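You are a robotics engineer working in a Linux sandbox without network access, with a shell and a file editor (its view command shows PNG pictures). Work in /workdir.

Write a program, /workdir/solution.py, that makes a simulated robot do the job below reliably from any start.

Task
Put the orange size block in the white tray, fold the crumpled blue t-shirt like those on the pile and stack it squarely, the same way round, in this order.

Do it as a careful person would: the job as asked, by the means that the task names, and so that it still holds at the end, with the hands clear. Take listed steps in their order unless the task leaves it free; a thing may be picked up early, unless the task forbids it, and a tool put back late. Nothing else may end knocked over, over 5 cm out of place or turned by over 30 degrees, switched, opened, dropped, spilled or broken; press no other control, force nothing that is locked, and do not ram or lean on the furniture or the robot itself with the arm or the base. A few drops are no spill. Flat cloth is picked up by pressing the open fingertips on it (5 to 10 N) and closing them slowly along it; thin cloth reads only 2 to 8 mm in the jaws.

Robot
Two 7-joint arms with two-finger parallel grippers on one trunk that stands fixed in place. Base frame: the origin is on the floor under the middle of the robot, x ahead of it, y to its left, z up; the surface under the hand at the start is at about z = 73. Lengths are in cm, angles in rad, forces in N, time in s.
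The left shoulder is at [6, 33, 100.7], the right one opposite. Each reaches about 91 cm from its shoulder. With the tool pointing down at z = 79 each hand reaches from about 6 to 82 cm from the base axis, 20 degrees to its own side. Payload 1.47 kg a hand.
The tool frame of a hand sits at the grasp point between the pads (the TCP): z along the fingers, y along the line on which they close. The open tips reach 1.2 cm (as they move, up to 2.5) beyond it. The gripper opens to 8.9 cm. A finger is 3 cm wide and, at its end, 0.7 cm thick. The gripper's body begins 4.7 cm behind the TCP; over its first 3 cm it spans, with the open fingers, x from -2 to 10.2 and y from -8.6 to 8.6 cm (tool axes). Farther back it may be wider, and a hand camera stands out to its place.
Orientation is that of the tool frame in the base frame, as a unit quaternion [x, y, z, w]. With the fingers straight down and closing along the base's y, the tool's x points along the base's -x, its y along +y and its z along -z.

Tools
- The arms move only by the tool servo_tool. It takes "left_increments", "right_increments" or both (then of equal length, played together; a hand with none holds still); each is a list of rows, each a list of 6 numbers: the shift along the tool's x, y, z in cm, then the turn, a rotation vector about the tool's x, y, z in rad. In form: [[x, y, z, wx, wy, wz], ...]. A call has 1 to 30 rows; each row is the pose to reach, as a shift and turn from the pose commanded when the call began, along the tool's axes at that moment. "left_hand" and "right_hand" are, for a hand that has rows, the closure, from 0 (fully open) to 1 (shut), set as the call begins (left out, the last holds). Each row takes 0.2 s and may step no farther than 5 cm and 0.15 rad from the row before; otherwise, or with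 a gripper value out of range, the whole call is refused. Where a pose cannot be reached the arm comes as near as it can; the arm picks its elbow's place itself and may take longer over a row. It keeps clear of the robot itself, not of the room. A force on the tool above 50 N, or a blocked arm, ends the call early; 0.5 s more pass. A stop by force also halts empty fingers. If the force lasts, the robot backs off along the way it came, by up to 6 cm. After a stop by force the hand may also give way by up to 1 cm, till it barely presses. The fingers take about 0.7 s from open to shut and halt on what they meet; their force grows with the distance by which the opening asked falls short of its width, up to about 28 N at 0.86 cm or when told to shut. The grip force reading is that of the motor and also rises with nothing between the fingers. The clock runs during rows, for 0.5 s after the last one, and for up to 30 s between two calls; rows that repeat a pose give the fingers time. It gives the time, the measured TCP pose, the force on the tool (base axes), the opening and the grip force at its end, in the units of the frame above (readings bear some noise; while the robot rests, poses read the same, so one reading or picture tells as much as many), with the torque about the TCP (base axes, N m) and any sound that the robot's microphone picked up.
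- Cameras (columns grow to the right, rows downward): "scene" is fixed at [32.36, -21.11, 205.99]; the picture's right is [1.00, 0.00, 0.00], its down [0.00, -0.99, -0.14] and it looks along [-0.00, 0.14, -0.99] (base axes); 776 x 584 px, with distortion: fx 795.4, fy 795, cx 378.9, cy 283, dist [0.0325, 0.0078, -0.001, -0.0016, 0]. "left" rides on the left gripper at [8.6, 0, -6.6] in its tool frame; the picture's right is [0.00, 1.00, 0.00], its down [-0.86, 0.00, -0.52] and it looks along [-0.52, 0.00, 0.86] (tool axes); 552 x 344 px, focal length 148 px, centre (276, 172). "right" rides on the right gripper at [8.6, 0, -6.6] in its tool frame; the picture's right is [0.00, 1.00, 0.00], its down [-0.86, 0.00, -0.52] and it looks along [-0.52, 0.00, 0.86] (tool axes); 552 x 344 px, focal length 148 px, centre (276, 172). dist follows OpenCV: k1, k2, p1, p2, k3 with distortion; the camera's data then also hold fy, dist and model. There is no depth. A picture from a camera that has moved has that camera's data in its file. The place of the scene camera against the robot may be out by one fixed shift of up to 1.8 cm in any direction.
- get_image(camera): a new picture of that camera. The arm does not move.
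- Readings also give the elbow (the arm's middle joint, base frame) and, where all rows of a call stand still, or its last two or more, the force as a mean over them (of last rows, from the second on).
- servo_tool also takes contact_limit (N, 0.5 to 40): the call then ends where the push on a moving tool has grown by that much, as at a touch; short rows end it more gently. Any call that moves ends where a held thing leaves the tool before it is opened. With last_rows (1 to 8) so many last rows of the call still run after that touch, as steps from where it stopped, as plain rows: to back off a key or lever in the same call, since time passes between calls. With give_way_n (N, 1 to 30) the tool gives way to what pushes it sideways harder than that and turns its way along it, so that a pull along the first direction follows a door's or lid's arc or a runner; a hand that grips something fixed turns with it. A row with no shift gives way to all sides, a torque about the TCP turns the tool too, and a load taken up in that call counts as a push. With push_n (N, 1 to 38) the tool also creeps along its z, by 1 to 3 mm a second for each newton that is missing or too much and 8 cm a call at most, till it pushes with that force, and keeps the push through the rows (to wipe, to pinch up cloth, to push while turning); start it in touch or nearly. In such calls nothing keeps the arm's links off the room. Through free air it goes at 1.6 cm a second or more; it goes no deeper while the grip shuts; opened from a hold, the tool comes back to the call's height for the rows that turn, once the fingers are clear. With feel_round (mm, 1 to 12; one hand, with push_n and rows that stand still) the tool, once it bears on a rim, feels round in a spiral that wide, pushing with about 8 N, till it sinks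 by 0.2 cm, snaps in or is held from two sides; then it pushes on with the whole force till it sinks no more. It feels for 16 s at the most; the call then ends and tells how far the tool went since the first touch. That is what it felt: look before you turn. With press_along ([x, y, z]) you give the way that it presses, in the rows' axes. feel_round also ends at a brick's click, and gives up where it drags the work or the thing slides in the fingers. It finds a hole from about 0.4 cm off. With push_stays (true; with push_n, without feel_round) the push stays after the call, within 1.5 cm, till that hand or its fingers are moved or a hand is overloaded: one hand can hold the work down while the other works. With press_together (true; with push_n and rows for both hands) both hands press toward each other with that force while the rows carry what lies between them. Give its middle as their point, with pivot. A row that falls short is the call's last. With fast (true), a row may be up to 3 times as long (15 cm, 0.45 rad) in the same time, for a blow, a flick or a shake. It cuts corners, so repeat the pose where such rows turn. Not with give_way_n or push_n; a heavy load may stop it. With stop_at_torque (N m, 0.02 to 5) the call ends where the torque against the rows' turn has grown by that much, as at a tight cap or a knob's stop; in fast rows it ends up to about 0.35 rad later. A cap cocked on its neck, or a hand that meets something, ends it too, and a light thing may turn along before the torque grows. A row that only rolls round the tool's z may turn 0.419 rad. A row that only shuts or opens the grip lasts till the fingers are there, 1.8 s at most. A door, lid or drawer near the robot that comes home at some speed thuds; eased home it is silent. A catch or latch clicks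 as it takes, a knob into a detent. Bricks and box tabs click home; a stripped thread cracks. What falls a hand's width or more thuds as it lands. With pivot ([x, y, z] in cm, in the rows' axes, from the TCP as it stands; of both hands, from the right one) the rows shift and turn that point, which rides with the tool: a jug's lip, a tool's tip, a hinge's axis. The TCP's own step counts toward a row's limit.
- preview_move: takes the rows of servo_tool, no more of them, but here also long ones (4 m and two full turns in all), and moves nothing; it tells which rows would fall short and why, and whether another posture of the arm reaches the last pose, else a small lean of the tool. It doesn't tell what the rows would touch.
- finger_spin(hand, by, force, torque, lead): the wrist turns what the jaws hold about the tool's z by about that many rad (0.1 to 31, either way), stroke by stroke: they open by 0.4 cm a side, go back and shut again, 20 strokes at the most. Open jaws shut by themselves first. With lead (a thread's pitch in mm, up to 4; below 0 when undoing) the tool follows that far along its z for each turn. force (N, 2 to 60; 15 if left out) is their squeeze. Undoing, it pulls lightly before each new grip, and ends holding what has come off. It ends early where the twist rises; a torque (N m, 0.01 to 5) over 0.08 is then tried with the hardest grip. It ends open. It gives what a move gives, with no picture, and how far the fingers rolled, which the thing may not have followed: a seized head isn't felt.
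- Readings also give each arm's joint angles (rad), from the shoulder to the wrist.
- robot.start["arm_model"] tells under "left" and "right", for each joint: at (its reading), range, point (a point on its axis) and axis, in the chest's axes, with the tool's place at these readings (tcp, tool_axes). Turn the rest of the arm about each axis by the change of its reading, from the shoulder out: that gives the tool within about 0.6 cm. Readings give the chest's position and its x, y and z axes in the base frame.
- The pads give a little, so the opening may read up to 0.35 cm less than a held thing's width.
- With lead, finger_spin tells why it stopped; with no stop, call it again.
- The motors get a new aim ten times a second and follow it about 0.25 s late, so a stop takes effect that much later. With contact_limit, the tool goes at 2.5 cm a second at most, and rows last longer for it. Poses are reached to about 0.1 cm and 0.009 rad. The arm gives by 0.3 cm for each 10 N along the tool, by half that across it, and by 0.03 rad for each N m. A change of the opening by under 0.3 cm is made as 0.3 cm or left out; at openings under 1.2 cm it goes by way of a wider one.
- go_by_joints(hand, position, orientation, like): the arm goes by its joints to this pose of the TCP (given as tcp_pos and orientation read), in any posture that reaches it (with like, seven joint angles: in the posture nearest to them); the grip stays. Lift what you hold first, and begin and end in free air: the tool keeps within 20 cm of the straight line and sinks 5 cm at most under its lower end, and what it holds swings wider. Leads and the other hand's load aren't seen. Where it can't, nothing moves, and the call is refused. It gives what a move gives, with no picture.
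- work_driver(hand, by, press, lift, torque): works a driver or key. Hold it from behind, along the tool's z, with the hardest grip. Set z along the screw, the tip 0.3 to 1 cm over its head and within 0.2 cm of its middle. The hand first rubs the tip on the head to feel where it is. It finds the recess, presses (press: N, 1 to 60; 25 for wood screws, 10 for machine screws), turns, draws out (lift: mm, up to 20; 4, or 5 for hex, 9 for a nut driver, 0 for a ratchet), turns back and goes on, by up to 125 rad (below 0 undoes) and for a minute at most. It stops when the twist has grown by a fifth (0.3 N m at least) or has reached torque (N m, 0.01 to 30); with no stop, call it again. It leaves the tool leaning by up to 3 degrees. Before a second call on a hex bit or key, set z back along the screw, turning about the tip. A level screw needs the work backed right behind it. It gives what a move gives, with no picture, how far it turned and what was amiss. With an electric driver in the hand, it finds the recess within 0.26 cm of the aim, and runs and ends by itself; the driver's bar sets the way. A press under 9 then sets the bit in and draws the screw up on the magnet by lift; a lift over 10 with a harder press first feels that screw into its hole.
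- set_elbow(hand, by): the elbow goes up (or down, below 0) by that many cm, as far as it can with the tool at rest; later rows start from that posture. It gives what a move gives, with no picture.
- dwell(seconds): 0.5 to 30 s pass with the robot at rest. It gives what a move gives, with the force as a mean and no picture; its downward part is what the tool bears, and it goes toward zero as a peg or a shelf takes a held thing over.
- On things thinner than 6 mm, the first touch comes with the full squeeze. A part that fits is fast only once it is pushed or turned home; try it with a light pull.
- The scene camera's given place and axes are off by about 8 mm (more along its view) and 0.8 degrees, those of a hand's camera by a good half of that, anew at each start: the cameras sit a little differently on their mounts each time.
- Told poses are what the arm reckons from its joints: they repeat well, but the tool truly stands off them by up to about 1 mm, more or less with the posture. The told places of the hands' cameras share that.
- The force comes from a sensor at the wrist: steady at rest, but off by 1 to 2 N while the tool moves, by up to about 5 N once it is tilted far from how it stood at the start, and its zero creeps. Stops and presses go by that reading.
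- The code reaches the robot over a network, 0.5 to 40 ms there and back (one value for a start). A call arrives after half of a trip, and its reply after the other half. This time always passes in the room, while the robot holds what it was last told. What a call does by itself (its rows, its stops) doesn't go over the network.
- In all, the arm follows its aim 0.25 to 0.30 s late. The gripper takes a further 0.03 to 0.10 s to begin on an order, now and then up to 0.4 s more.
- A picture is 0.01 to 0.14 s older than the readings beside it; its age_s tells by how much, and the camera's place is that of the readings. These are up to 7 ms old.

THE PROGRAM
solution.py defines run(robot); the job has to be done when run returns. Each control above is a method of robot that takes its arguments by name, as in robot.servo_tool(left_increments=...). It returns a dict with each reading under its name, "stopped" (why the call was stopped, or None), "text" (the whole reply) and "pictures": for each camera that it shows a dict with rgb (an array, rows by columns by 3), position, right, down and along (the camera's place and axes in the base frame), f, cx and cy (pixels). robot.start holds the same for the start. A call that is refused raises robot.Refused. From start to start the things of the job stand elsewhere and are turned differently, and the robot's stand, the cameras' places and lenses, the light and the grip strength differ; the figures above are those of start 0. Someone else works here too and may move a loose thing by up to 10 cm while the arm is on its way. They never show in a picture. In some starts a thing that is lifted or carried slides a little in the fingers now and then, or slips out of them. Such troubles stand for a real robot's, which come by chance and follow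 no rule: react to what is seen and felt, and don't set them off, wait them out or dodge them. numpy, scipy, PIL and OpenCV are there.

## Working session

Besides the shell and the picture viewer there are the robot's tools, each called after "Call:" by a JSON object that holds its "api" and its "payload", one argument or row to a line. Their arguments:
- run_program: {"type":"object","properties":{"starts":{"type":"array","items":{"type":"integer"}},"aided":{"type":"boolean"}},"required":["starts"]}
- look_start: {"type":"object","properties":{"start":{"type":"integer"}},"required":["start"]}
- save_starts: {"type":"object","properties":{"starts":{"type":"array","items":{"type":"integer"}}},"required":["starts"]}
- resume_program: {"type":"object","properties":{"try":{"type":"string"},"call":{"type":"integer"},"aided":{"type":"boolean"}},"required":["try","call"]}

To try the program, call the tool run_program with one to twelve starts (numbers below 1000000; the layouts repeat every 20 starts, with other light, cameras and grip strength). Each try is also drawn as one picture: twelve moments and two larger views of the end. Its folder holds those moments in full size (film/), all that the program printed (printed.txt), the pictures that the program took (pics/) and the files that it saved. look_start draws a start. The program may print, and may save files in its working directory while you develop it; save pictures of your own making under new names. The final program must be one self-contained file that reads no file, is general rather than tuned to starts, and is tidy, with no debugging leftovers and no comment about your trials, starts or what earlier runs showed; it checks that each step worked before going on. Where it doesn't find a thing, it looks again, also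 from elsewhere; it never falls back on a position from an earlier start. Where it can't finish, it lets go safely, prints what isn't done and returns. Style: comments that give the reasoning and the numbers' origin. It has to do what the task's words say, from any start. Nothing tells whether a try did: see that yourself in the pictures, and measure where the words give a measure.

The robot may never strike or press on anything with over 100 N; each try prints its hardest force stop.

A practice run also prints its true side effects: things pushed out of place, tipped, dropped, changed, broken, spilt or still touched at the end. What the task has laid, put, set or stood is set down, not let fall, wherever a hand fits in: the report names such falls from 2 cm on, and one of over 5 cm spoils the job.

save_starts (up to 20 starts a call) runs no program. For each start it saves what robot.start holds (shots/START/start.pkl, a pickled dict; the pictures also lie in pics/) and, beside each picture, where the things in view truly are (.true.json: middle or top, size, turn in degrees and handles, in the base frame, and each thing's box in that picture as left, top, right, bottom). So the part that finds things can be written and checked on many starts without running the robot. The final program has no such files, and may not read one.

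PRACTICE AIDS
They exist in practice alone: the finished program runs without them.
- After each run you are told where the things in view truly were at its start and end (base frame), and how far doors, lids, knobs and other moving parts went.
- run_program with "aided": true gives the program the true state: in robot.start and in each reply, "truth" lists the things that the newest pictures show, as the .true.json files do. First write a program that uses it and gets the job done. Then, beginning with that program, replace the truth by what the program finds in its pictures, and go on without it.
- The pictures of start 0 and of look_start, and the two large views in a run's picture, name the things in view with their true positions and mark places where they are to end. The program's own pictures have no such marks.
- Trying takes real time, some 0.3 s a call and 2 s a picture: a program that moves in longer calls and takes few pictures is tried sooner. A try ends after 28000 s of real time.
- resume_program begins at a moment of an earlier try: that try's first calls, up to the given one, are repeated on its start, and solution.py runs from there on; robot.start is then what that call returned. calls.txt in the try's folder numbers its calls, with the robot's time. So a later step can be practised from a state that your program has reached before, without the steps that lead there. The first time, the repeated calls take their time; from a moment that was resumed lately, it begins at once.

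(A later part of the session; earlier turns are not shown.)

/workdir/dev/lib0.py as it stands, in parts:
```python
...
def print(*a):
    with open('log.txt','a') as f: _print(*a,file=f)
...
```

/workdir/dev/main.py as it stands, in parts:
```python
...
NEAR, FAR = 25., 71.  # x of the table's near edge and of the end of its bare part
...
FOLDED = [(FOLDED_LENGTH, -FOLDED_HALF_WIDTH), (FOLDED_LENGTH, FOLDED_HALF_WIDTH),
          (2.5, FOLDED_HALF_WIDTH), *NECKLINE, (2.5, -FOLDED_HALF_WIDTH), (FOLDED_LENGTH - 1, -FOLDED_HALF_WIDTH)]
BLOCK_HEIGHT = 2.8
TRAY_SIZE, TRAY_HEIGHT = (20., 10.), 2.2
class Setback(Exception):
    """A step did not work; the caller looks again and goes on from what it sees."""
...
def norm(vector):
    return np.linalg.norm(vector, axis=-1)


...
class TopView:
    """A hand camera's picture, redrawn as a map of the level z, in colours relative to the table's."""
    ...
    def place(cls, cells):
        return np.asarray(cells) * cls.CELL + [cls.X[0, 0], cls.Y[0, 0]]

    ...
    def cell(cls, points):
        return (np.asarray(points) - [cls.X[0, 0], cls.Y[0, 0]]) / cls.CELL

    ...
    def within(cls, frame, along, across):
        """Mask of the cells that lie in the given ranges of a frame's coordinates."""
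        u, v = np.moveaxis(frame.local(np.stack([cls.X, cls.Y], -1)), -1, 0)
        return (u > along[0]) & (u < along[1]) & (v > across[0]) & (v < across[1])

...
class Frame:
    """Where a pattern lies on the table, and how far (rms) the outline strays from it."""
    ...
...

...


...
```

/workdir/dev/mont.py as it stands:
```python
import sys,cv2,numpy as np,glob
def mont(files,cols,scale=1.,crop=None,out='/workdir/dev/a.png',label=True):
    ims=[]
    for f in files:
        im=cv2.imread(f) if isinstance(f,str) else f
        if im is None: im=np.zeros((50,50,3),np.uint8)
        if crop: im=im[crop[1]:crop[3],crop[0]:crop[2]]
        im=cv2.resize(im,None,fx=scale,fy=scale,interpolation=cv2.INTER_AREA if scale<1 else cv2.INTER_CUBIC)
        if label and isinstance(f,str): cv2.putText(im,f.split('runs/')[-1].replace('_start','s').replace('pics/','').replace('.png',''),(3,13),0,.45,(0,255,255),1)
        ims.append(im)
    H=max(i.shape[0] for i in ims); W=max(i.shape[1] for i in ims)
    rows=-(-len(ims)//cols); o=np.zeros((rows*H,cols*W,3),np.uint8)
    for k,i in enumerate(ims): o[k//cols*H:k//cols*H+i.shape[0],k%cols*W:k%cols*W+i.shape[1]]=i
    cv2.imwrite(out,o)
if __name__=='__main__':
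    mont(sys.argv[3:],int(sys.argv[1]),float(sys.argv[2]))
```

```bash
        self.axes = np.array([unit(angle), unit(angle + 90)])

    def world(self, points):
        return self.origin + np.asarray(points) @ self.axes

    def local(self, points):
        return (np.asarray(points) - self.origin) @ self.axes.T


def resample(points, step):
    points = np.asarray(points, float)
    way = np.r_[0, np.cumsum(norm(np.diff(points, axis=0)))]
    return np.stack([np.interp(np.arange(0, way[-1], step), way, axis) for axis in points.T], -1)


class Patch:
    """The largest patch of a mask, with its outline in anticlockwise steps of 0.5 cm."""
    STEP = .5

    def __init__(self, mask, name, least_area):
        mask = cv2.morphologyEx(mask.astype(np.uint8), cv2.MORPH_OPEN, np.ones((2, 2), np.uint8), anchor=(0, 0))
        contours = cv2.findContours(mask, cv2.RETR_EXTERNAL, cv2.CHAIN_APPROX_NONE)[0]
        contour = max(contours, key=cv2.contourArea, default=np.zeros((1, 1, 2), np.int32))
        self.area = cv2.contourArea(contour) * TopView.CELL ** 2
        if self.area < least_area:
            raise Setback(f'the {name} is not in view')
        if cv2.contourArea(contour, oriented=True) < 0:
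            contour = contour[::-1]
        filled = cv2.drawContours(np.zeros_like(mask), [contour], -1, 1, -1)
        self.points = TopView.place(np.argwhere(filled)[:, ::-1])
        self.middle = self.points.mean(0)
        line = gaussian_filter1d(TopView.place(contour[:, 0]), 1, axis=0, mode='wrap')
        self.outline = resample(np.vstack([line, line[:1]]), self.STEP)
        depth = [cv2.distanceTransform(m, cv2.DIST_L2, cv2.DIST_MASK_PRECISE) for m in (filled, 1 - filled)]
        self.depths = cv2.GaussianBlur(depth[0] - depth[1], (0, 0), .8) * TopView.CELL

    def depth(self, points):
        """How far points lie inside the outline."""
        return map_coordinates(self.depths, TopView.cell(points).T[::-1], order=1, mode='nearest')

    def refine(self, pattern, frame):
        model = resample(pattern, self.STEP)
        best = least_squares(lambda p: self.depth(Frame(p[:2], p[2]).world(model)), [*frame.origin, frame.angle],
                             loss='soft_l1', f_scale=.4, x_scale=[1, 1, 5], max_nfev=25)
        return Frame(best.x[:2], best.x[2], np.sqrt(np.mean(best.fun ** 2)))

    def matches(self, pattern, count=4):
        """The frames in which a stretch of the outline follows the pattern, the best first."""
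        model = resample(pattern, self.STEP) @ [1, 1j]
        line = self.outline @ [1, 1j]
        starts = np.arange(len(line))
        stretches = line[(starts[:, None] + np.arange(len(model))) % len(line)]
        middles = stretches.mean(1)
        turns = np.exp(1j * np.angle((stretches - middles[:, None]) @ np.conj(model - model.mean())))
        origins = middles - turns * model.mean()
        errors = np.mean(abs(stretches - origins[:, None] - turns[:, None] * model) ** 2, 1)
        dips = starts[(errors <= np.roll(errors, 1)) & (errors < np.roll(errors, -1))]
        frames = [self.refine(pattern, Frame([origins[i].real, origins[i].imag], np.angle(turns[i], deg=True)))
                  for i in dips[np.argsort(errors[dips])][:count]]
        return sorted(frames, key=lambda frame: frame.misfit)

    def farthest(self, way, near=None, radius=4.):
        """The point of the outline that lies farthest along a direction, if asked only near a point."""
        line = self.outline
        if near is not None:
            distance = norm(line - near)
            line = line[distance < max(radius, distance.min() + 1)]
        return line[np.argmax(line @ way)]

    def inside(self, point, radius=3.):
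        """The middle of the cloth round a point of the outline: near the edge, and safely on the cloth."""
        return self.points[norm(self.points - point) < radius].mean(0)

    def edge(self, frame, along, side):
        """How far the patch reaches to one side of a frame's axis, at some way along it."""
        local = frame.local(self.points)
        band = local[abs(local[:, 0] - along) < .75, 1]
        if not len(band):
            raise Setback('the shirt is shorter than it should be')
        return np.percentile(side * band, 99.5) + TopView.CELL / 2


def find_block(view):
    block = Patch(view.tint < -.7, 'orange block', 12)
    middle, size, angle = cv2.minAreaRect(block.outline.astype(np.float32))
    return Frame(middle, angle if size[0] > size[1] else angle + 90)


def find_tray(view):
    """The rectangle of the tray's size that covers the most white and has the most table round it."""
    visible = (view.blue > .55) & (abs(view.tint - .05) < .15)
    white = np.where(visible, np.clip((view.tint - .05) * 20, -1, 1), 0).astype(np.float32)
    white[(view.blue < .95) & (white > 0)] = 0
    u, v = np.meshgrid(*[np.arange(-56, 57) * view.CELL] * 2)
    best = (0, None)
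    for angle in range(0, 180, 4):
        outside = (abs(Frame([0, 0], angle).local(np.stack([u, v], -1))) - np.array(TRAY_SIZE) / 2).max(-1)
        kernel = np.where(outside < 0, 1., -1. * (outside < 1.5)) * view.CELL ** 2
        score = cv2.filter2D(white, -1, kernel.astype(np.float32), borderType=cv2.BORDER_CONSTANT)
        # Bare table all round would score too, so the white inside is counted a second time.
        _, top, _, cell = cv2.minMaxLoc(score)
        if top > best[0]:
            best = (top, Frame(view.place(cell), angle))
    if best[0] < 60:
        raise Setback('the white tray is not in view')
    return best[1]


# ----------------------------------------------------------------------------------------- job

class Job:
    def __init__(self, robot):
        self.hands = Hands(robot)
        self.refused = robot.Refused
        self.pile_top = TABLE + 2 * FOLDED_HEIGHT
        self.pile = None
        self.random = np.random.default_rng(0)

    # ---- the block

    def overlook_pile(self, attempt=0):
        """A picture of the pile and the tray from the left hand, from a new place on each attempt."""
        shift = 5 * unit(120 * attempt) * (attempt > 0)
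        self.hands.move({'left': [self.hands.raised('left', 4), stance('left', [*([38, 8] + shift), 105], -150)]})
        return self.hands.look('left')

    def locate_block(self, picture):
        """The block's frame and the height of what it lies on: the pile if cloth surrounds it."""
        view = TopView(picture, self.pile_top + BLOCK_HEIGHT)
        block = find_block(view)
        if view.cloth[view.within(block, (-5, 5), (-3.5, 3.5))].mean() > .15:
            return block, self.pile_top
        return find_block(TopView(picture, TABLE + BLOCK_HEIGHT)), TABLE

    def block_in_tray(self, picture):
        tray = find_tray(TopView(picture, TABLE + TRAY_HEIGHT))
        along, across = abs(tray.local(self.locate_block(picture)[0].origin))
        return along < 6.5 and across < 3

    def move_block(self, picture):
        hands = self.hands
        block, surface = self.locate_block(picture)
        tray = find_tray(TopView(picture, TABLE + TRAY_HEIGHT))
        # Things get moved while the arm travels, so hover and look until the block lies where expected.
        for _ in range(5):
            facing = -90 + wrap(block.angle + 90, 180)
            hands.move({'left': [stance('left', [*block.origin, surface + 9], facing)]}, gap=6.5)
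            aim = block
            block, surface = self.locate_block(hands.look('left'))
            if norm(block.origin - aim.origin) < 1.2 and abs(wrap(block.angle - aim.angle, 180)) < 8:
                break
        else:
            raise Setback('the block does not lie still')
        # At this opening the tips end 0.5 short of where they are when shut, so they just clear the surface.
        hands.move({'left': [stance('left', [*block.origin, surface + height], facing) for height in (4, .6)]}, 2.5)
        hands.jaws(['left'], 0)
        if not 2.8 < hands.gap('left') < 4.2:
            raise Setback('the block is not between the jaws')
        # Carry it just clear of the pile and the rim, in case it slips.
        height = max(surface, TABLE + TRAY_HEIGHT) + 1.8
        hands.move({'left': [hands.raised('left', height - surface - .6)]}, 2)
        for _ in range(4):
            facing = -90 + wrap(tray.angle + 90, 180)
            hands.move({'left': [stance('left', [*tray.origin, height], facing)]}, 3.5)
            aim, tray = tray, find_tray(TopView(hands.look('left'), TABLE + TRAY_HEIGHT))
            note('tray', aim.origin, tray.origin, tray.angle)
            if (abs(aim.local(tray.origin)) < (4, 1.5)).all():
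                break
        else:
            raise Setback('the tray does not stand still')
        if hands.gap('left') < 2.8:
            raise Setback('the block slipped out')
        hands.move({'left': [stance('left', [*aim.origin, TABLE + 2.2], facing)]}, 1.5)
        hands.move({'left': [hands.raised('left', -2.2)]}, .3, contact_limit=3)
        hands.jaws(['left'], 5.2)
        hands.move({'left': [hands.raised('left', 8)]}, 3)

    def put_block_in_tray(self):
        picture = self.hands.look('left')
        for attempt in range(6):
            try:
                if self.block_in_tray(picture):
                    return True
                self.move_block(picture)
                picture = self.overlook_pile()
            except Setback as setback:
                note('SETBACK', setback)
                self.put_block_down()
                picture = self.overlook_pile(attempt + 1)
        return False

    def put_block_down(self):
        hands = self.hands
        if hands.stance('left')[2] < TABLE + 10:
            if hands.now['left_finger_force'] > 5 and hands.gap('left') > 2:
                hands.move({'left': [hands.raised('left', -7)]}, .4, contact_limit=3)
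            hands.jaws(['left'], 6.5)
            hands.move({'left': [hands.raised('left', 6)]})

    # ---- looking at the shirts

    def locate_pile(self):
        """The frame of the top shirt, seen by the camera that also sees the packet, so its errors cancel."""
        spot = np.array([36., 4.]) if self.pile is None else self.pile.world([12, 0]) - [4, 0]
        self.hands.move({'right': [stance('right', [*spot, 107], 0)]})
        view = TopView(self.hands.look('right'), self.pile_top)
        patch = Patch(view.cloth & (view.Y > spot[1] - 22), 'pile', 300)
        frame = patch.matches(FOLDED)[0]
        note('pile', frame.origin, frame.angle, frame.misfit, view=view, lines=[frame.world(FOLDED)])
        return view, patch, frame

    def survey(self, z=TABLE + .4):
        self.hands.withdraw()
        view = TopView(self.hands.look('right'), z)
        # Seen from the side, the pile's top seems to lie farther off; its foot stands where it is.
        pile = view.within(self.pile, (-8, FOLDED_LENGTH + 8), (-25, FOLDED_HALF_WIDTH + 2.5))
        return view, Patch(view.cloth & ~pile, 'crumpled shirt', 60)

    # ---- spreading the shirt

    def streak(self, shirt, tip):
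        """Hang the shirt from one tip and draw it out across the table: the far end is then a corner."""
        spot = shirt.inside(tip)
        own = bearing('right', spot)
        facing = own + wrap(heading(tip - shirt.inside(tip, 8)) - own, 180)
        if spot[0] > FAR - 10:
            facing = own + wrap(facing - own + 180, 360)
        self.hands.pinch({'right': (spot, facing)}, gap=4)
        # No two points of the shirt lie more than 49 apart.
        start, end = np.array([54., -11.]), np.array([38., -55.])
        path = [self.hands.raised('right', 12), stance('right', [*(spot + start) / 2, TABLE + 45], 20),
                stance('right', [*start, TABLE + 51], 20), stance('right', [*start, TABLE + 48], 20),
                stance('right', [*(start + end) / 2, TABLE + 25], 20), stance('right', [*end, TABLE + 2.5], 20)]
        self.hands.carry({'right': path}, 4.5)
        self.hands.jaws(['right'], 4)

    @staticmethod
    def share(points):
        """Give two points to the hands so that both reach theirs and the arms do not cross."""
        for left, right in sorted([points, points[::-1]], key=lambda pair: -pair[0][1]):
            arm = np.linspace(SHOULDER['right'][:2], right, 30)
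            other = np.linspace(SHOULDER['left'][:2], left, 30)
            if norm(left - SHOULDER['left'][:2]) < 82 and norm(arm[:, None] - other).min() > 13:
                return left, right
        return None

    def hold(self, left, right, drop, end_turn=-90.):
        """Pinch two points and hang the shirt from them. Returns a function that gives both stances for
        the middle of the hands, their height and the heading from the left hand to the right one."""
        span, turn = norm(right - left), -90 + wrap(heading(right - left) + 90)
        # The jaws close across the line between the hands. The left camera faces the right hand, which lets
        # that arm lean far; the right one faces it too unless that would wind up the wrist or is too tight.
        back = 180 if span > 26 and max(turn, end_turn) < -50 or turn < -130 else 0
        own = bearing('left', left)
        skew = np.clip(own - turn, -35, 35) if norm(left - SHOULDER['left'][:2]) > 72 else 0
        self.hands.pinch({'left': (left, turn + skew), 'right': (right, turn + back)})

        def both(middle, height, turn, skew=0.):
            half = unit(turn) * span / 2
            return (stance('left', [*(middle - half), TABLE + height], turn + skew),
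                    stance('right', [*(middle + half), TABLE + height], turn + back))

        start, goal = (left + right) / 2, np.array([44., MIDDLE + 3])
        self.follow([both(start, 10, turn, skew)] +
                    [both(start + f * (goal - start), 10 + f * (drop - 5), turn + f * (end_turn - turn), (1 - f) * skew)
                     for f in (.33, .67, 1)])
        return both

    def follow(self, pairs, step=4.):
        self.hands.carry({'left': [pair[0] for pair in pairs], 'right': [pair[1] for pair in pairs]}, step)

    def lay(self, left, right, drop, start, end):
        """Hang the shirt from two points and lay it along x. The hands sink as fast as they go on, so
        the cloth settles where it touches, neither dragged nor doubled."""
        both = self.hold(left, right, drop)
        way = np.sign(end - start)
        heights = [drop + 4, drop + 1, *np.linspace(drop - 1, 2.5, 5), 1.2]
        places = [start, start, *np.linspace(start + 2.5 * way, end - 2 * way, 5), end]
        self.follow([both(np.array([x, MIDDLE]), height, -90) for x, height in zip(places, heights)])
        self.hands.jaws(SHOULDER, 4)

    def lay_from_hem(self, left, right):
        self.lay(left, right, LENGTH - 2, NEAR - 2, NEAR + LENGTH - 2.5)

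    def swap_hands(self, left, right):
        """Which hand holds which hem corner decides which face ends on top. Put the hem down along x,
        where either hand reaches either corner, and take it the other way round."""
        both = self.hold(left, right, LENGTH - 2, end_turn=-180)
        edge = min(self.pile.world([FOLDED_LENGTH, FOLDED_HALF_WIDTH])[1],
                   self.pile.world([0, FOLDED_HALF_WIDTH])[1]) - 7
        way = [(-27, 42), (-30, 30), (-30, 17), (edge - 5, 5), (edge, 1.2)]
        self.follow([both(np.array([43.5, y]), height, -180) for y, height in way])
        far, near = (self.hands.stance(hand)[:2] for hand in SHOULDER)
        self.hands.jaws(SHOULDER, 4)
        view, shirt = self.survey()
        note('swap', near, far, view=view, marks=[near, far])
        near, far = (shirt.inside(shirt.farthest(unit(way), spot), 3.7) for spot, way in ((near, 135), (far, 45)))
        self.lay_from_hem(near, far)

    @staticmethod
    def hem_spots(shirt, hem):
        return [shirt.inside(shirt.farthest(hem.axes.T @ (1, side), hem.world([LENGTH, side * HALF_WIDTH])), 3.7)
                for side in (1, -1)]

    @staticmethod
    def edge_spots(shirt):
        """A square corner is a corner of the hem: that, and the far end of its longer straight edge."""
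        best, spots = 17, None
        for corner in shirt.matches(CORNER):
            for leg, inward in (((-1, 0), (0, 1)), ((0, 1), (-1, 0))):
                ways = np.arange(1., 2 * HALF_WIDTH - 1)
                astray = abs(shirt.depth(corner.world(np.outer(ways, leg)))) > .6 + .03 * ways
                length = ways[np.argmax(astray)] if astray.any() else ways[-1]
                if corner.misfit < .3 and length > best:
                    best = length
                    end = corner.world((length - 4) * np.array(leg))
                    spots = [shirt.inside(corner.origin, 3.7), shirt.inside(end, 3.3)]
        return spots

    @staticmethod
    def flat_frame(shirt, neck, hem):
        """The shirt's frame if the neck and the hem both show and lie where they belong to each other."""
        if neck.misfit < .35 and hem.misfit < .6 and norm(neck.origin - hem.origin) < 2.5:
            return Frame(neck.origin, heading(hem.world([LENGTH, 0]) - neck.origin))
        return None

    def spread(self):
        """Handle the shirt until it lies flat, face down, collar near. Returns its frame."""
        history = []
        for _ in range(30):
            view, shirt = self.survey()
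            neck, hem = shirt.matches(SHOULDERS)[0], shirt.matches(HEM)[0]
            flat = self.flat_frame(shirt, neck, hem)
            ends = [shirt.outline[np.argmax(norm(shirt.outline - shirt.middle))]]
            ends.append(shirt.outline[np.argmax(norm(shirt.outline - ends[0]))])
            options = {
                'hem': hem.misfit < .6 and self.share(self.hem_spots(shirt, hem)),
                'shoulders': neck.misfit < .3 and self.share([neck.world([5.7, side * 11.7]) for side in (1, -1)]),
                'stretch': history[-1:] == ['streak'] and norm(ends[0] - ends[1]) > 42
                and self.share([shirt.inside(end) for end in ends]),
                'edge': history[-1:] != ['streak'] and self.edge_spots(shirt) and self.share(self.edge_spots(shirt)),
                'streak': True}
            if not flat:
                options = {'shoulders': options['shoulders'], **options}
            # A way that has just been tried twice in vain is left out.
            choice = next(name for name, spots in options.items()
                          if spots and (name == 'streak' or history[-2:] != [name, name]))
            note('spread', choice, 'flat' if flat else '', f'neck {neck.misfit:.2f} hem {hem.misfit:.2f} apart {norm(neck.origin - hem.origin):.1f} ends {norm(ends[0] - ends[1]):.1f} area {shirt.area:.0f} print {view.shows_print(neck)}', view=view, lines=[neck.world(SHOULDERS), hem.world(HEM)], marks=ends if choice == 'streak' else options[choice])
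            if flat and not view.shows_print(flat) and abs(flat.angle) < 12 \
                    and norm(flat.origin - (NEAR, MIDDLE)) < 6:
                return flat
            history.append(choice)
            try:
                if choice == 'hem':
                    wrong = flat and view.shows_print(flat) == (abs(flat.angle) < 90)
                    (self.swap_hands if wrong else self.lay_from_hem)(*options[choice])
                elif choice == 'shoulders':
                    self.lay(*options[choice], LENGTH - 5.5, FAR - 1, NEAR + 5.5)
                elif choice == 'stretch':
                    self.lay(*options[choice], 32, 31, 63)
                elif choice == 'edge':
                    self.lay(*options[choice], LENGTH, NEAR - 2, FAR - 6)
                else:
                    # After a streak its free end, on the left, is the better one to go on with.
                    tip = max(ends, key=lambda end: end[1]) if history[-2:] == ['streak'] * 2 else ends[0]
                    if history[-4:] == ['streak'] * 4 and self.random.random() < .5:
                        tip = shirt.farthest(unit(self.random.uniform(0, 360)))
                    self.streak(shirt, tip)
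            except (Setback, self.refused) as setback:
                note('SETBACK', setback)
                self.hands.let_go()
        raise Setback('the shirt would not lie flat')

    # ---- folding

    def track(self, frame):
        """Look again and follow the shirt by its neck and hem, which the side folds leave in place."""
        view, shirt = self.survey()
        neck = shirt.refine([(2, 8.2), *NECKLINE, (2, -8.2)], frame)
        if neck.misfit > .5 or norm(neck.origin - frame.origin) > 5:
            raise Setback('the collar is out of place')
        return view, shirt, Frame(neck.origin, frame.angle)

    def fold_over(self, spot, facing, shift):
        """Pinch an edge with the right hand and turn it over in a low arc."""
        self.hands.pinch({'right': (spot, facing)})
        size = norm(shift) / 2
        self.hands.carry({'right': [
            stance('right', [*(spot + shift * (1 - np.cos(t)) / 2), TABLE + .2 + .75 * size * np.sin(t) + .35 * t], facing)
            for t in np.linspace(0, np.pi, 7)[1:]]}, 3)
        self.hands.jaws(['right'], 3.5)

    def fold_sides(self, frame):
        for side in (1, -1):
            view, shirt, frame = self.track(frame)
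            inward = -side * frame.axes[1]
            corner = shirt.farthest(frame.axes.T @ (1, side), frame.world([LENGTH, side * HALF_WIDTH]), 6)
            spot = shirt.inside(corner, 3.7)
            note('hem corner', side, frame.origin, frame.local(corner), view=view, marks=[spot])
            # The jaws close along the corner's diagonal, with the camera turned away from the far things.
            self.fold_over(spot, frame.angle + side * 135, inward * 10.2)
            view, shirt, frame = self.track(frame)
            reach = min(shirt.edge(frame, 9, side), 18) - 1.6
            spot = frame.world([9, side * reach])
            note('sleeve', side, frame.origin, reach, view=view, marks=[spot])
            self.fold_over(spot, frame.angle, inward * (2 * (reach - FOLDED_HALF_WIDTH) - 1.2))
        return frame

    def fold_hem(self, frame):
        view, shirt, frame = self.track(frame)
        edges = np.array([[shirt.edge(frame, along, side) for along in (5, 10, 15, 20, 25, 30, 35, 40)] for side in (1, -1)])
        note('strip', frame.origin, edges.round(1).tolist(), view=view)
        corners = [shirt.farthest(frame.axes.T @ (1, side), frame.world([LENGTH, side * FOLDED_HALF_WIDTH]), 6) for side in (1, -1)]
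        spots = [corner - frame.axes.T @ (1.9, side * 2) for corner, side in zip(corners, (1, -1))]
        facings = (frame.angle - 45, frame.angle - 90)
        self.hands.pinch(dict(zip(SHOULDER, zip(spots, facings))))
        shift = frame.world([6.3, (edges[0, :2] - edges[1, :2]).mean() / 2]) - np.mean(spots, 0)
        paths = {}
        for hand, spot in zip(SHOULDER, spots):
            here = self.hands.stance(hand)
            paths[hand] = [np.array([*(spot + f * shift), TABLE + height, *here[3:]])
                           for f, height in ((.1, 5), (.3, 11), (.5, 14.5), (.7, 11.5), (.9, 6), (1, 3.3))]
        self.hands.carry(paths, 3)
        self.hands.jaws(SHOULDER, 3.5)
        return frame

    def stack(self, frame):
        self.hands.withdraw()
        self.pile = self.locate_pile()[2]
        view, packet = self.survey(TABLE + 1.5)
        local = frame.local(packet.points)
        length = np.percentile(local[abs(local[:, 1]) < 6, 0], 99.7)
        edges = [packet.edge(frame, length - 2.5, side) for side in (1, -1)]
        spots = [frame.world([length - 2, side * (edge - 2.2)]) for side, edge in zip((1, -1), edges)]
        note('packet', length, edges, view=view, marks=spots)
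        self.hands.pinch({'left': (spots[0], frame.angle + 90), 'right': (spots[1], frame.angle - 90)}, 4, thickness=2.5, least=8)
        span = norm(spots[0] - spots[1])

        def both(middle, z, angle):
            return [stance(hand, [*(middle + unit(angle + turn) * span / 2), z], angle + turn, least=8)
                    for hand, turn in (('left', 90), ('right', -90))]

        start, angle, top = np.mean(spots, 0), wrap(self.pile.angle + 180), self.pile_top
        self.follow([both(start - frame.axes[0] * back, TABLE + height, frame.angle)
                     for back, height in ((3, 6), (9, 17), (10, 26))] +
                    [both(self.pile.world([-3, 0]), top + 26, angle)])
        self.follow([both(self.pile.world([along, 0]), top + height, angle)
                     for along, height in ((-3, 23), (0, 20), (6, 16), (13, 10), (18.5, 4.5), (FOLDED_LENGTH - 2, 2.2))], 2)
        self.hands.jaws(SHOULDER, 3.5)
        self.hands.withdraw()
        self.pile_top += FOLDED_HEIGHT
        self.locate_pile()

    def do(self):
        if not self.put_block_in_tray():
            return 'the block is not in the tray and the shirt is not folded'
        self.hands.unwind('right')
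        self.hands.withdraw()
        self.pile = self.locate_pile()[2]
        self.stack(self.fold_hem(self.fold_sides(self.spread())))
        self.hands.withdraw()
        return None


def run(robot):
    job = Job(robot)
    try:
        left_over = job.do()
    except (Setback, robot.Refused) as setback:
        left_over = f'the shirt is not stacked: {setback}'
        job.hands.let_go()
    if left_over:
        print('Not done:', left_over)
EOF
cat > tail.py <<'EOF'

# ---- dev hooks
import time as _time
_T0 = _time.time(); _N = [0]; _S = {}
def _fmt(a):
    if isinstance(a, (float, np.floating)): return f'{a:.2f}'
    if isinstance(a, np.ndarray): return str(np.round(a, 1).tolist())
    if isinstance(a, (list, tuple)): return '[' + ', '.join(_fmt(x) for x in a) + ']'
    return str(a)
def _log(*a):
    with open('log.txt', 'a') as f: f.write(' '.join(_fmt(x) for x in a) + '\n')
def note(*a, view=None, lines=(), marks=()):
    tag = ''
    if view is not None:
        tag = f'v{_N[0]:02d}'; _N[0] += 1
        im = np.ascontiguousarray(view.rgb[..., ::-1])
        cv2.imwrite(f'raw_{tag}.png', im[::-1])
        im = cv2.resize(im, None, fx=2, fy=2, interpolation=cv2.INTER_CUBIC)
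        for l, c in zip(lines, [(0, 255, 255), (0, 0, 255), (0, 255, 0)]):
            cv2.polylines(im, [np.round(TopView.cell(l) * 2 + .5).astype(np.int32)], False, c, 1, cv2.LINE_AA)
        for m in marks or ():
            cv2.circle(im, tuple(np.round(TopView.cell(m) * 2 + .5).astype(int).tolist()), 4, (255, 0, 255), -1)
        cv2.imwrite(f'{tag}.png', im[::-1])
        t = [t for t in _S.get('truth') or [] if t['name'] == 'blue t-shirt']
        if t: _log('    truth', {k: t[0][k] for k in ('own_corners', 'neck', 'lies_open', 'top_z')})
    _log('##', tag, f"t={_S.get('t', 0):.0f} call={_S.get('n', 0)} real={_time.time() - _T0:.0f}", *a)
class _Spy:
    def __init__(s, robot): s.r = robot; s.start = robot.start; s.Refused = robot.Refused
    def __getattr__(s, name):
        def f(**kw):
            try: r = getattr(s.r, name)(**kw)
            except s.Refused as e:
                _log('  REFUSED', name, e); raise
            _S['n'] = _S.get('n', 0) + 1
            if 'time_s' in r: _S['t'] = r['time_s']
            if name == 'get_image': _S['truth'] = r.get('truth')
            else:
                hs = [h for h in ('left', 'right') if h + '_increments' in kw or kw.get('hand') == h]
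                n = max([len(kw.get(h + '_increments', [])) for h in hs] + [0])
                _log(f"  {_S['n']} {r['time_s']:.1f} {name[:5]} n={n}", *[k for k in kw if k in ('push_n', 'contact_limit')], *[f"{h[0].upper()} {r[h + '_tcp_pos']} F={r[h + '_force']} g={r[h + '_finger_gap']} j={np.round(r[h + '_joint angles'], 1).tolist()}" for h in hs], 'STOP ' + str(r['stopped']) if r['stopped'] else '')
            return r
        return f
_run = run
def run(robot):
    import traceback
    try: _entry(_Spy(robot))
    except Exception: _log(traceback.format_exc())
    _log('END', f"t={_S.get('t', 0):.0f} real={_time.time() - _T0:.0f}")
_entry = _run
EOF
cat > t2.py <<'EOF'
import pickle,sys,json,glob,time
exec(open('/workdir/dev/main.py').read())
def note(*a,**k): pass
class R: 
    Refused=Exception
for s in range(20):
    R.start=S=pickle.load(open(f'/workdir/shots/{s}/start.pkl','rb')); j=Job(R); t=time.time()
    T={x['name']:x for x in json.load(open(glob.glob(f'/workdir/shots/{s}/pics/*left.true.json')[0]))['things'][::-1]}
    p=S['pictures']['left']; b,z=j.locate_block(p); tr=find_tray(TopView(p,75.2))
    v=TopView(p,77.2); f=Patch(v.cloth&(v.Y>-12),'p',100).matches(FOLDED)[0]; P=T['folded blue t-shirt']
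    print(s,'block',(b.origin-T['orange size block']['centre'][:2]).round(1),round(wrap(b.angle-T['orange size block']['yaw'],180)),z,'tray',(tr.origin-T['white tray']['centre'][:2]).round(1),tr.angle,'pile',(f.world([11.45,0])-P['centre'][:2]).round(1),round(wrap(f.angle+90-P['yaw']),1),round(f.misfit,2),v.shows_print(f),j.block_in_tray(p),j.hands.stance('left').round(1),round(time.time()-t,2))
EOF
python3 t2.py
```

```text
0 block [-0.2 -0.2] 2 77.2 tray [-0.3  0.1] 92.0 pile [-0.5 -0.2] 0.1 0.93 True False [  38.     9.2  107.6 -180.1    0.     0. ] 0.7Traceback (most recent call last):
  File "/workdir/dev/t2.py", line 9, in <module>
    p=S['pictures']['left']; b,z=j.locate_block(p); tr=find_tray(TopView(p,75.2))
                                 ~~~~~~~~~~~~~~^^^
  File "<string>", line 383, in locate_block
  File "<string>", line 337, in find_block
  File "<string>", line 279, in __init__
Setback: the orange block is not in view
```

```bash
cd /workdir/dev; cat > t3.py <<'EOF'
import pickle,sys,json,glob,time
exec(open('/workdir/dev/main.py').read())
from mont import mont
ims=[]
for s in range(20):
    S=pickle.load(open(f'/workdir/shots/{s}/start.pkl','rb')); v=TopView(S['pictures']['left'],80)
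    T={x['name']:x for x in json.load(open(glob.glob(f'/workdir/shots/{s}/pics/*left.true.json')[0]))['things'][::-1]}
    b=T['orange size block']; k=v.within(Frame(b['centre'][:2],b['yaw']),(-3,3),(-1.3,1.3)); w=(v.Y>23)&(v.Y<30)&(v.X>30)&(v.X<45)
    print(s,np.percentile(v.tint[k],[10,50,90]).round(2),np.percentile(v.red[k],[10,50,90]).round(2),'wood',np.percentile(v.tint[w],[10,50]).round(2),np.percentile(v.red[w],[50,95]).round(2))
    ims.append(np.clip((v.red-v.blue)*255,0,255).astype(np.uint8)[::-1][:200,:240,None].repeat(3,2))
mont(ims,5,1)
EOF
python3 t3.py
```

```text
0 [-1.31 -1.12 -0.92] [0.75 1.07 1.2 ] wood [-0.64 -0.59] [0.71 0.77]
1 [-1.12 -0.83 -0.48] [0.79 1.01 1.16] wood [-0.62 -0.58] [0.62 0.66]
2 [-1.34 -1.22 -1.08] [0.78 0.99 1.1 ] wood [-0.61 -0.54] [0.59 0.66]
3 [-1.54 -1.38 -1.18] [0.58 0.76 0.88] wood [-0.61 -0.55] [0.63 0.65]
4 [-1.37 -1.14 -0.75] [0.76 0.98 1.1 ] wood [-0.63 -0.58] [0.65 0.69]
5 [-1.42 -1.27 -1.09] [0.79 1.04 1.14] wood [-0.63 -0.55] [0.6  0.67]
6 [-1.27 -0.84 -0.32] [0.77 1.02 1.17] wood [-0.63 -0.58] [0.62 0.65]
7 [-1.23 -1.02 -0.81] [0.73 1.   1.11] wood [-0.61 -0.55] [0.65 0.71]
8 [-1.26 -0.89 -0.52] [0.73 0.92 1.13] wood [-0.62 -0.56] [0.65 0.67]
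9 [-1.42 -1.19 -0.88] [0.79 1.   1.1 ] wood [-0.62 -0.55] [0.67 0.7 ]
10 [-1.22 -0.94 -0.69] [0.7  0.96 1.1 ] wood [-0.63 -0.58] [0.57 0.65]
11 [-1.46 -1.32 -1.11] [0.61 0.83 0.97] wood [-0.6  -0.54] [0.65 0.67]
12 [-1.37 -1.17 -0.94] [0.8  0.99 1.1 ] wood [-0.64 -0.59] [0.68 0.72]
13 [-0.9  -0.58 -0.42] [0.75 1.   1.16] wood [-0.64 -0.58] [0.58 0.66]
14 [-1.09 -0.72 -0.41] [0.74 1.03 1.23] wood [-0.63 -0.58] [0.65 0.68]
15 [-1.44 -1.28 -1.09] [0.68 0.92 1.06] wood [-0.62 -0.56] [0.64 0.67]
16 [-1.32 -1.12 -0.78] [0.61 0.93 1.05] wood [-0.6  -0.53] [0.59 0.64]
17 [-1.42 -1.3  -0.99] [0.72 0.9  1.04] wood [-0.61 -0.5 ] [0.49 0.57]
18 [-1.52 -1.38 -1.16] [0.68 0.88 1.  ] wood [-0.62 -0.56] [0.63 0.67]
19 [-1.53 -1.39 -1.25] [0.68 0.91 1.03] wood [-0.63 -0.56] [0.64 0.68]
```

View /workdir/dev/a.png

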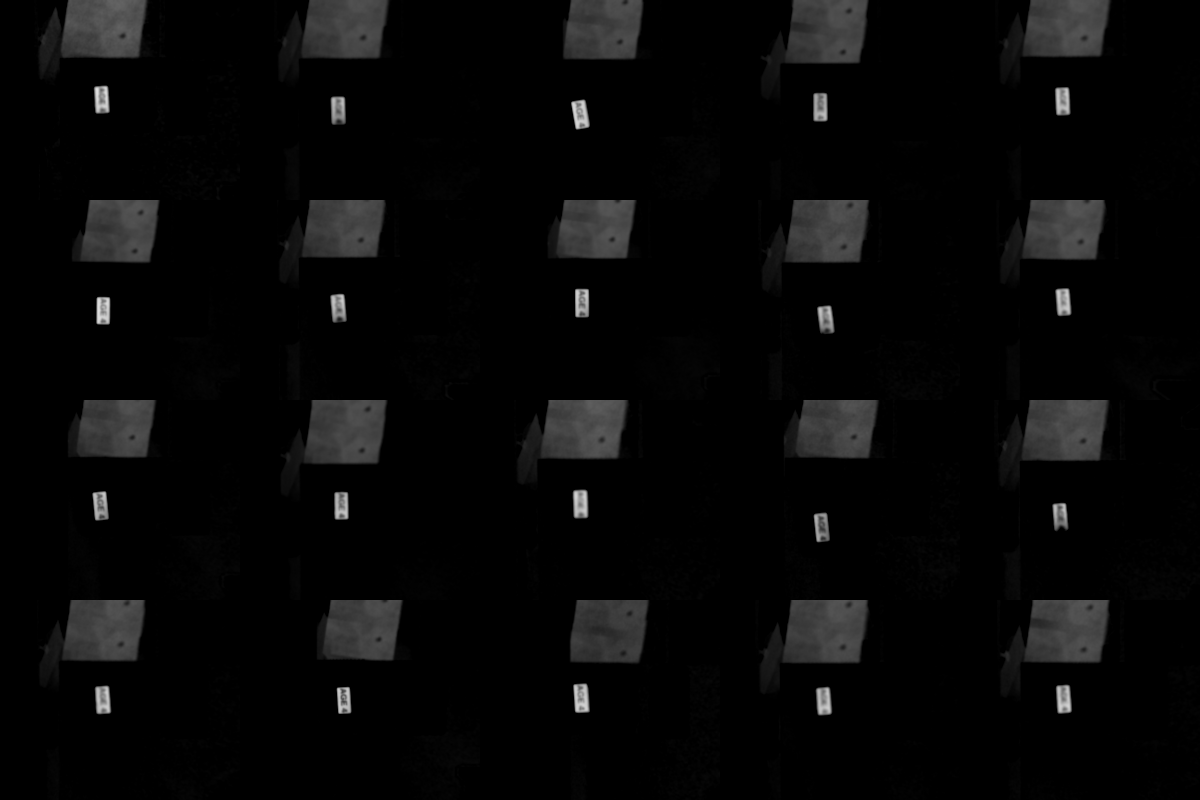

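```bash
cd /workdir/dev; python3 - <<'EOF'
s=open('main.py').read()
a=s.index('def find_block'); b=s.index('def find_tray')
s=s[:a]+'''def find_block(view):
    """The orange patch whose size is nearest the block's; glare pales it, so its colour is judged loosely."""
    orange = (view.tint < -.25) & (view.red > .45) & (view.red > 1.15 * view.green)
    best = (3., None)
    for contour in cv2.findContours(orange.astype(np.uint8), cv2.RETR_EXTERNAL, cv2.CHAIN_APPROX_NONE)[0]:
        middle, size, angle = cv2.minAreaRect(view.place(contour[:, 0]).astype(np.float32))
        error = norm(np.sort(size)[::-1] - BLOCK_SIZE)
        if error < best[0] and middle[0] > NEAR - 3:
            best = (error, Frame(middle, angle if size[0] > size[1] else angle + 90))
    if best[1] is None:
        raise Setback('the orange block is not in view')
    return best[1]


'''+s[b:]
s=s.replace("BLOCK_HEIGHT = 2.8","BLOCK_SIZE, BLOCK_HEIGHT = (7., 3.5), 2.8")
s=s.replace("        # Bare table all round would score too, so the white inside is counted a second time.\n","")
open('main.py','w').write(s)
EOF
cat >> t2.py <<'EOF'
    im=cv2.resize(v.rgb[...,::-1],None,fx=3,fy=3,interpolation=cv2.INTER_CUBIC); cv2.polylines(im,[np.round(v.cell(f.world(FOLDED))*3+1).astype(np.int32)],False,(0,255,255),1)
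    ims=globals().get('ims',[]); ims.append(im[::-1][140:540,160:560].copy())
from mont import mont
mont(ims[:8],4,.95)
EOF
python3 t2.py
```

```text
0 block [ 0.1 -0. ] 2 77.2 tray [-0.3  0.1] 92.0 pile [-0.5 -0.2] 0.1 0.93 True False [  38.     9.2  107.6 -180.1    0.     0. ] 0.58
1 block [-0.1 -0. ] -2 77.2 tray [ 0.2 -0.2] 92.0 pile [-0.5 -0.3] -0.6 0.85 True False [  38.2    8.4  107.1 -180.     0.     0. ] 0.63
2 block [ 0.  -0.4] 0 77.2 tray [ 0.2 -0.2] 92.0 pile [ 0.3 -0.5] -0.6 1.0 True False [  49.     9.2  100.6 -179.9   -0.    -0. ] 0.63
3 block [ 0.1 -0.4] 0 77.2 tray [ 0.5 -0.4] 92.0 pile [-0.3 -0.8] 0.3 0.74 True False [  39.1    2.9  103.  -180.1    0.    -0. ] 0.62
4 block [0.1 0.5] 1 77.2 tray [0.5 0.6] 92.0 pile [-0.3  0.3] 0.1 0.84 True False [  38.6    6.9  106.9 -180.     0.     0. ] 0.63
5 block [0.2 0.1] 0 77.2 tray [-0.   0.1] 88.0 pile [-0.1 -0.1] -0.8 1.06 True False [  45.9    5.3   99.5 -180.1   -0.     0. ] 0.66
6 block [-0.1  0.5] -1 77.2 tray [0.2 0.6] 92.0 pile [-0.6  0.2] -0.5 0.81 True False [  38.3    8.1  103.  -180.1    0.     0. ] 0.73
7 block [-0.2 -0.5] 0 77.2 tray [ 0.2 -0.4] 92.0 pile [-0.3 -0.5] -0.5 0.74 True False [  45.    11.    99.6 -180.     0.     0. ] 0.65
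8 block [ 0.4 -0.5] 1 77.2 tray [ 1.  -0.7] 88.0 pile [-0.1 -0.8] -1.0 0.87 True False [  38.8    5.7  103.5 -180.     0.    -0. ] 0.66
9 block [-0.2  0.2] -1 77.2 tray [-1.   0.1] 88.0 pile [-0.9 -0.1] -1.3 1.13 True False [  38.4    7.7  103.7 -180.1    0.     0. ] 0.67
10 block [-0.1 -0.3] 0 77.2 tray [0.5 0.1] 88.0 pile [-0.2 -0.3] -0.1 0.77 True False [  44.8   11.5   99.3 -180.1    0.     0. ] 0.69
11 block [-0.1 -0.5] -1 77.2 tray [-0.3 -0.7] 88.0 pile [-0.6 -0.9] -0.5 0.9 True False [  39.     3.7  103.4 -180.     0.     0. ] 0.66
12 block [-0.3 -0.2] -1 77.2 tray [-0.  -0.2] 92.0 pile [-1.  -0.5] 0.2 0.79 True False [  38.5    7.5  105.7 -180.     0.     0. ] 0.66
13 block [-0.  -0.1] 0 77.2 tray [-0.  -0.4] 92.0 pile [-0.2 -0.3] -0.3 0.92 True False [  45.    10.8  102.8 -180.     0.     0. ] 0.66
14 block [ 0.1 -0.2] 1 77.2 tray [-0.  -0.4] 92.0 pile [-0.4 -0.6] -0.8 0.87 True False [  38.6    7.1  107.  -179.9   -0.    -0. ] 0.64
15 block [-0.2 -0.2] -4 77.2 tray [-0.  -0.4] 92.0 pile [-0.7 -0.7] -0.1 0.85 True False [  38.5    7.1  103.5 -180.     0.     0. ] 0.6
16 block [ 0.2 -0.4] -4 77.2 tray [-0.8 -0.7] 88.0 pile [-0.2 -0.6] -0.3 1.24 True False [  47.9   11.1  101.5 -180.1    0.     0. ] 0.58
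17 block [-0.5  0.1] 0 77.2 tray [-0.5  0.1] 88.0 pile [ 0.3 -0.4] -0.5 1.54 True False [  50.8    3.   100.3 -180.     0.     0. ] 0.55
18 block [ 0.1 -0.7] -4 77.2 tray [-0.3 -0.4] 88.0 pile [-0.5 -0.9] 0.0 0.92 True False [  38.9    4.3  106.2 -180.     0.     0. ] 0.57
19 block [ 0.1 -0.2] -4 77.2 tray [-0.3 -0.2] 92.0 pile [-0.5 -0.6] -0.6 0.89 True False [  39.1    2.7  105.4 -179.9    0.     0. ] 0.59
```

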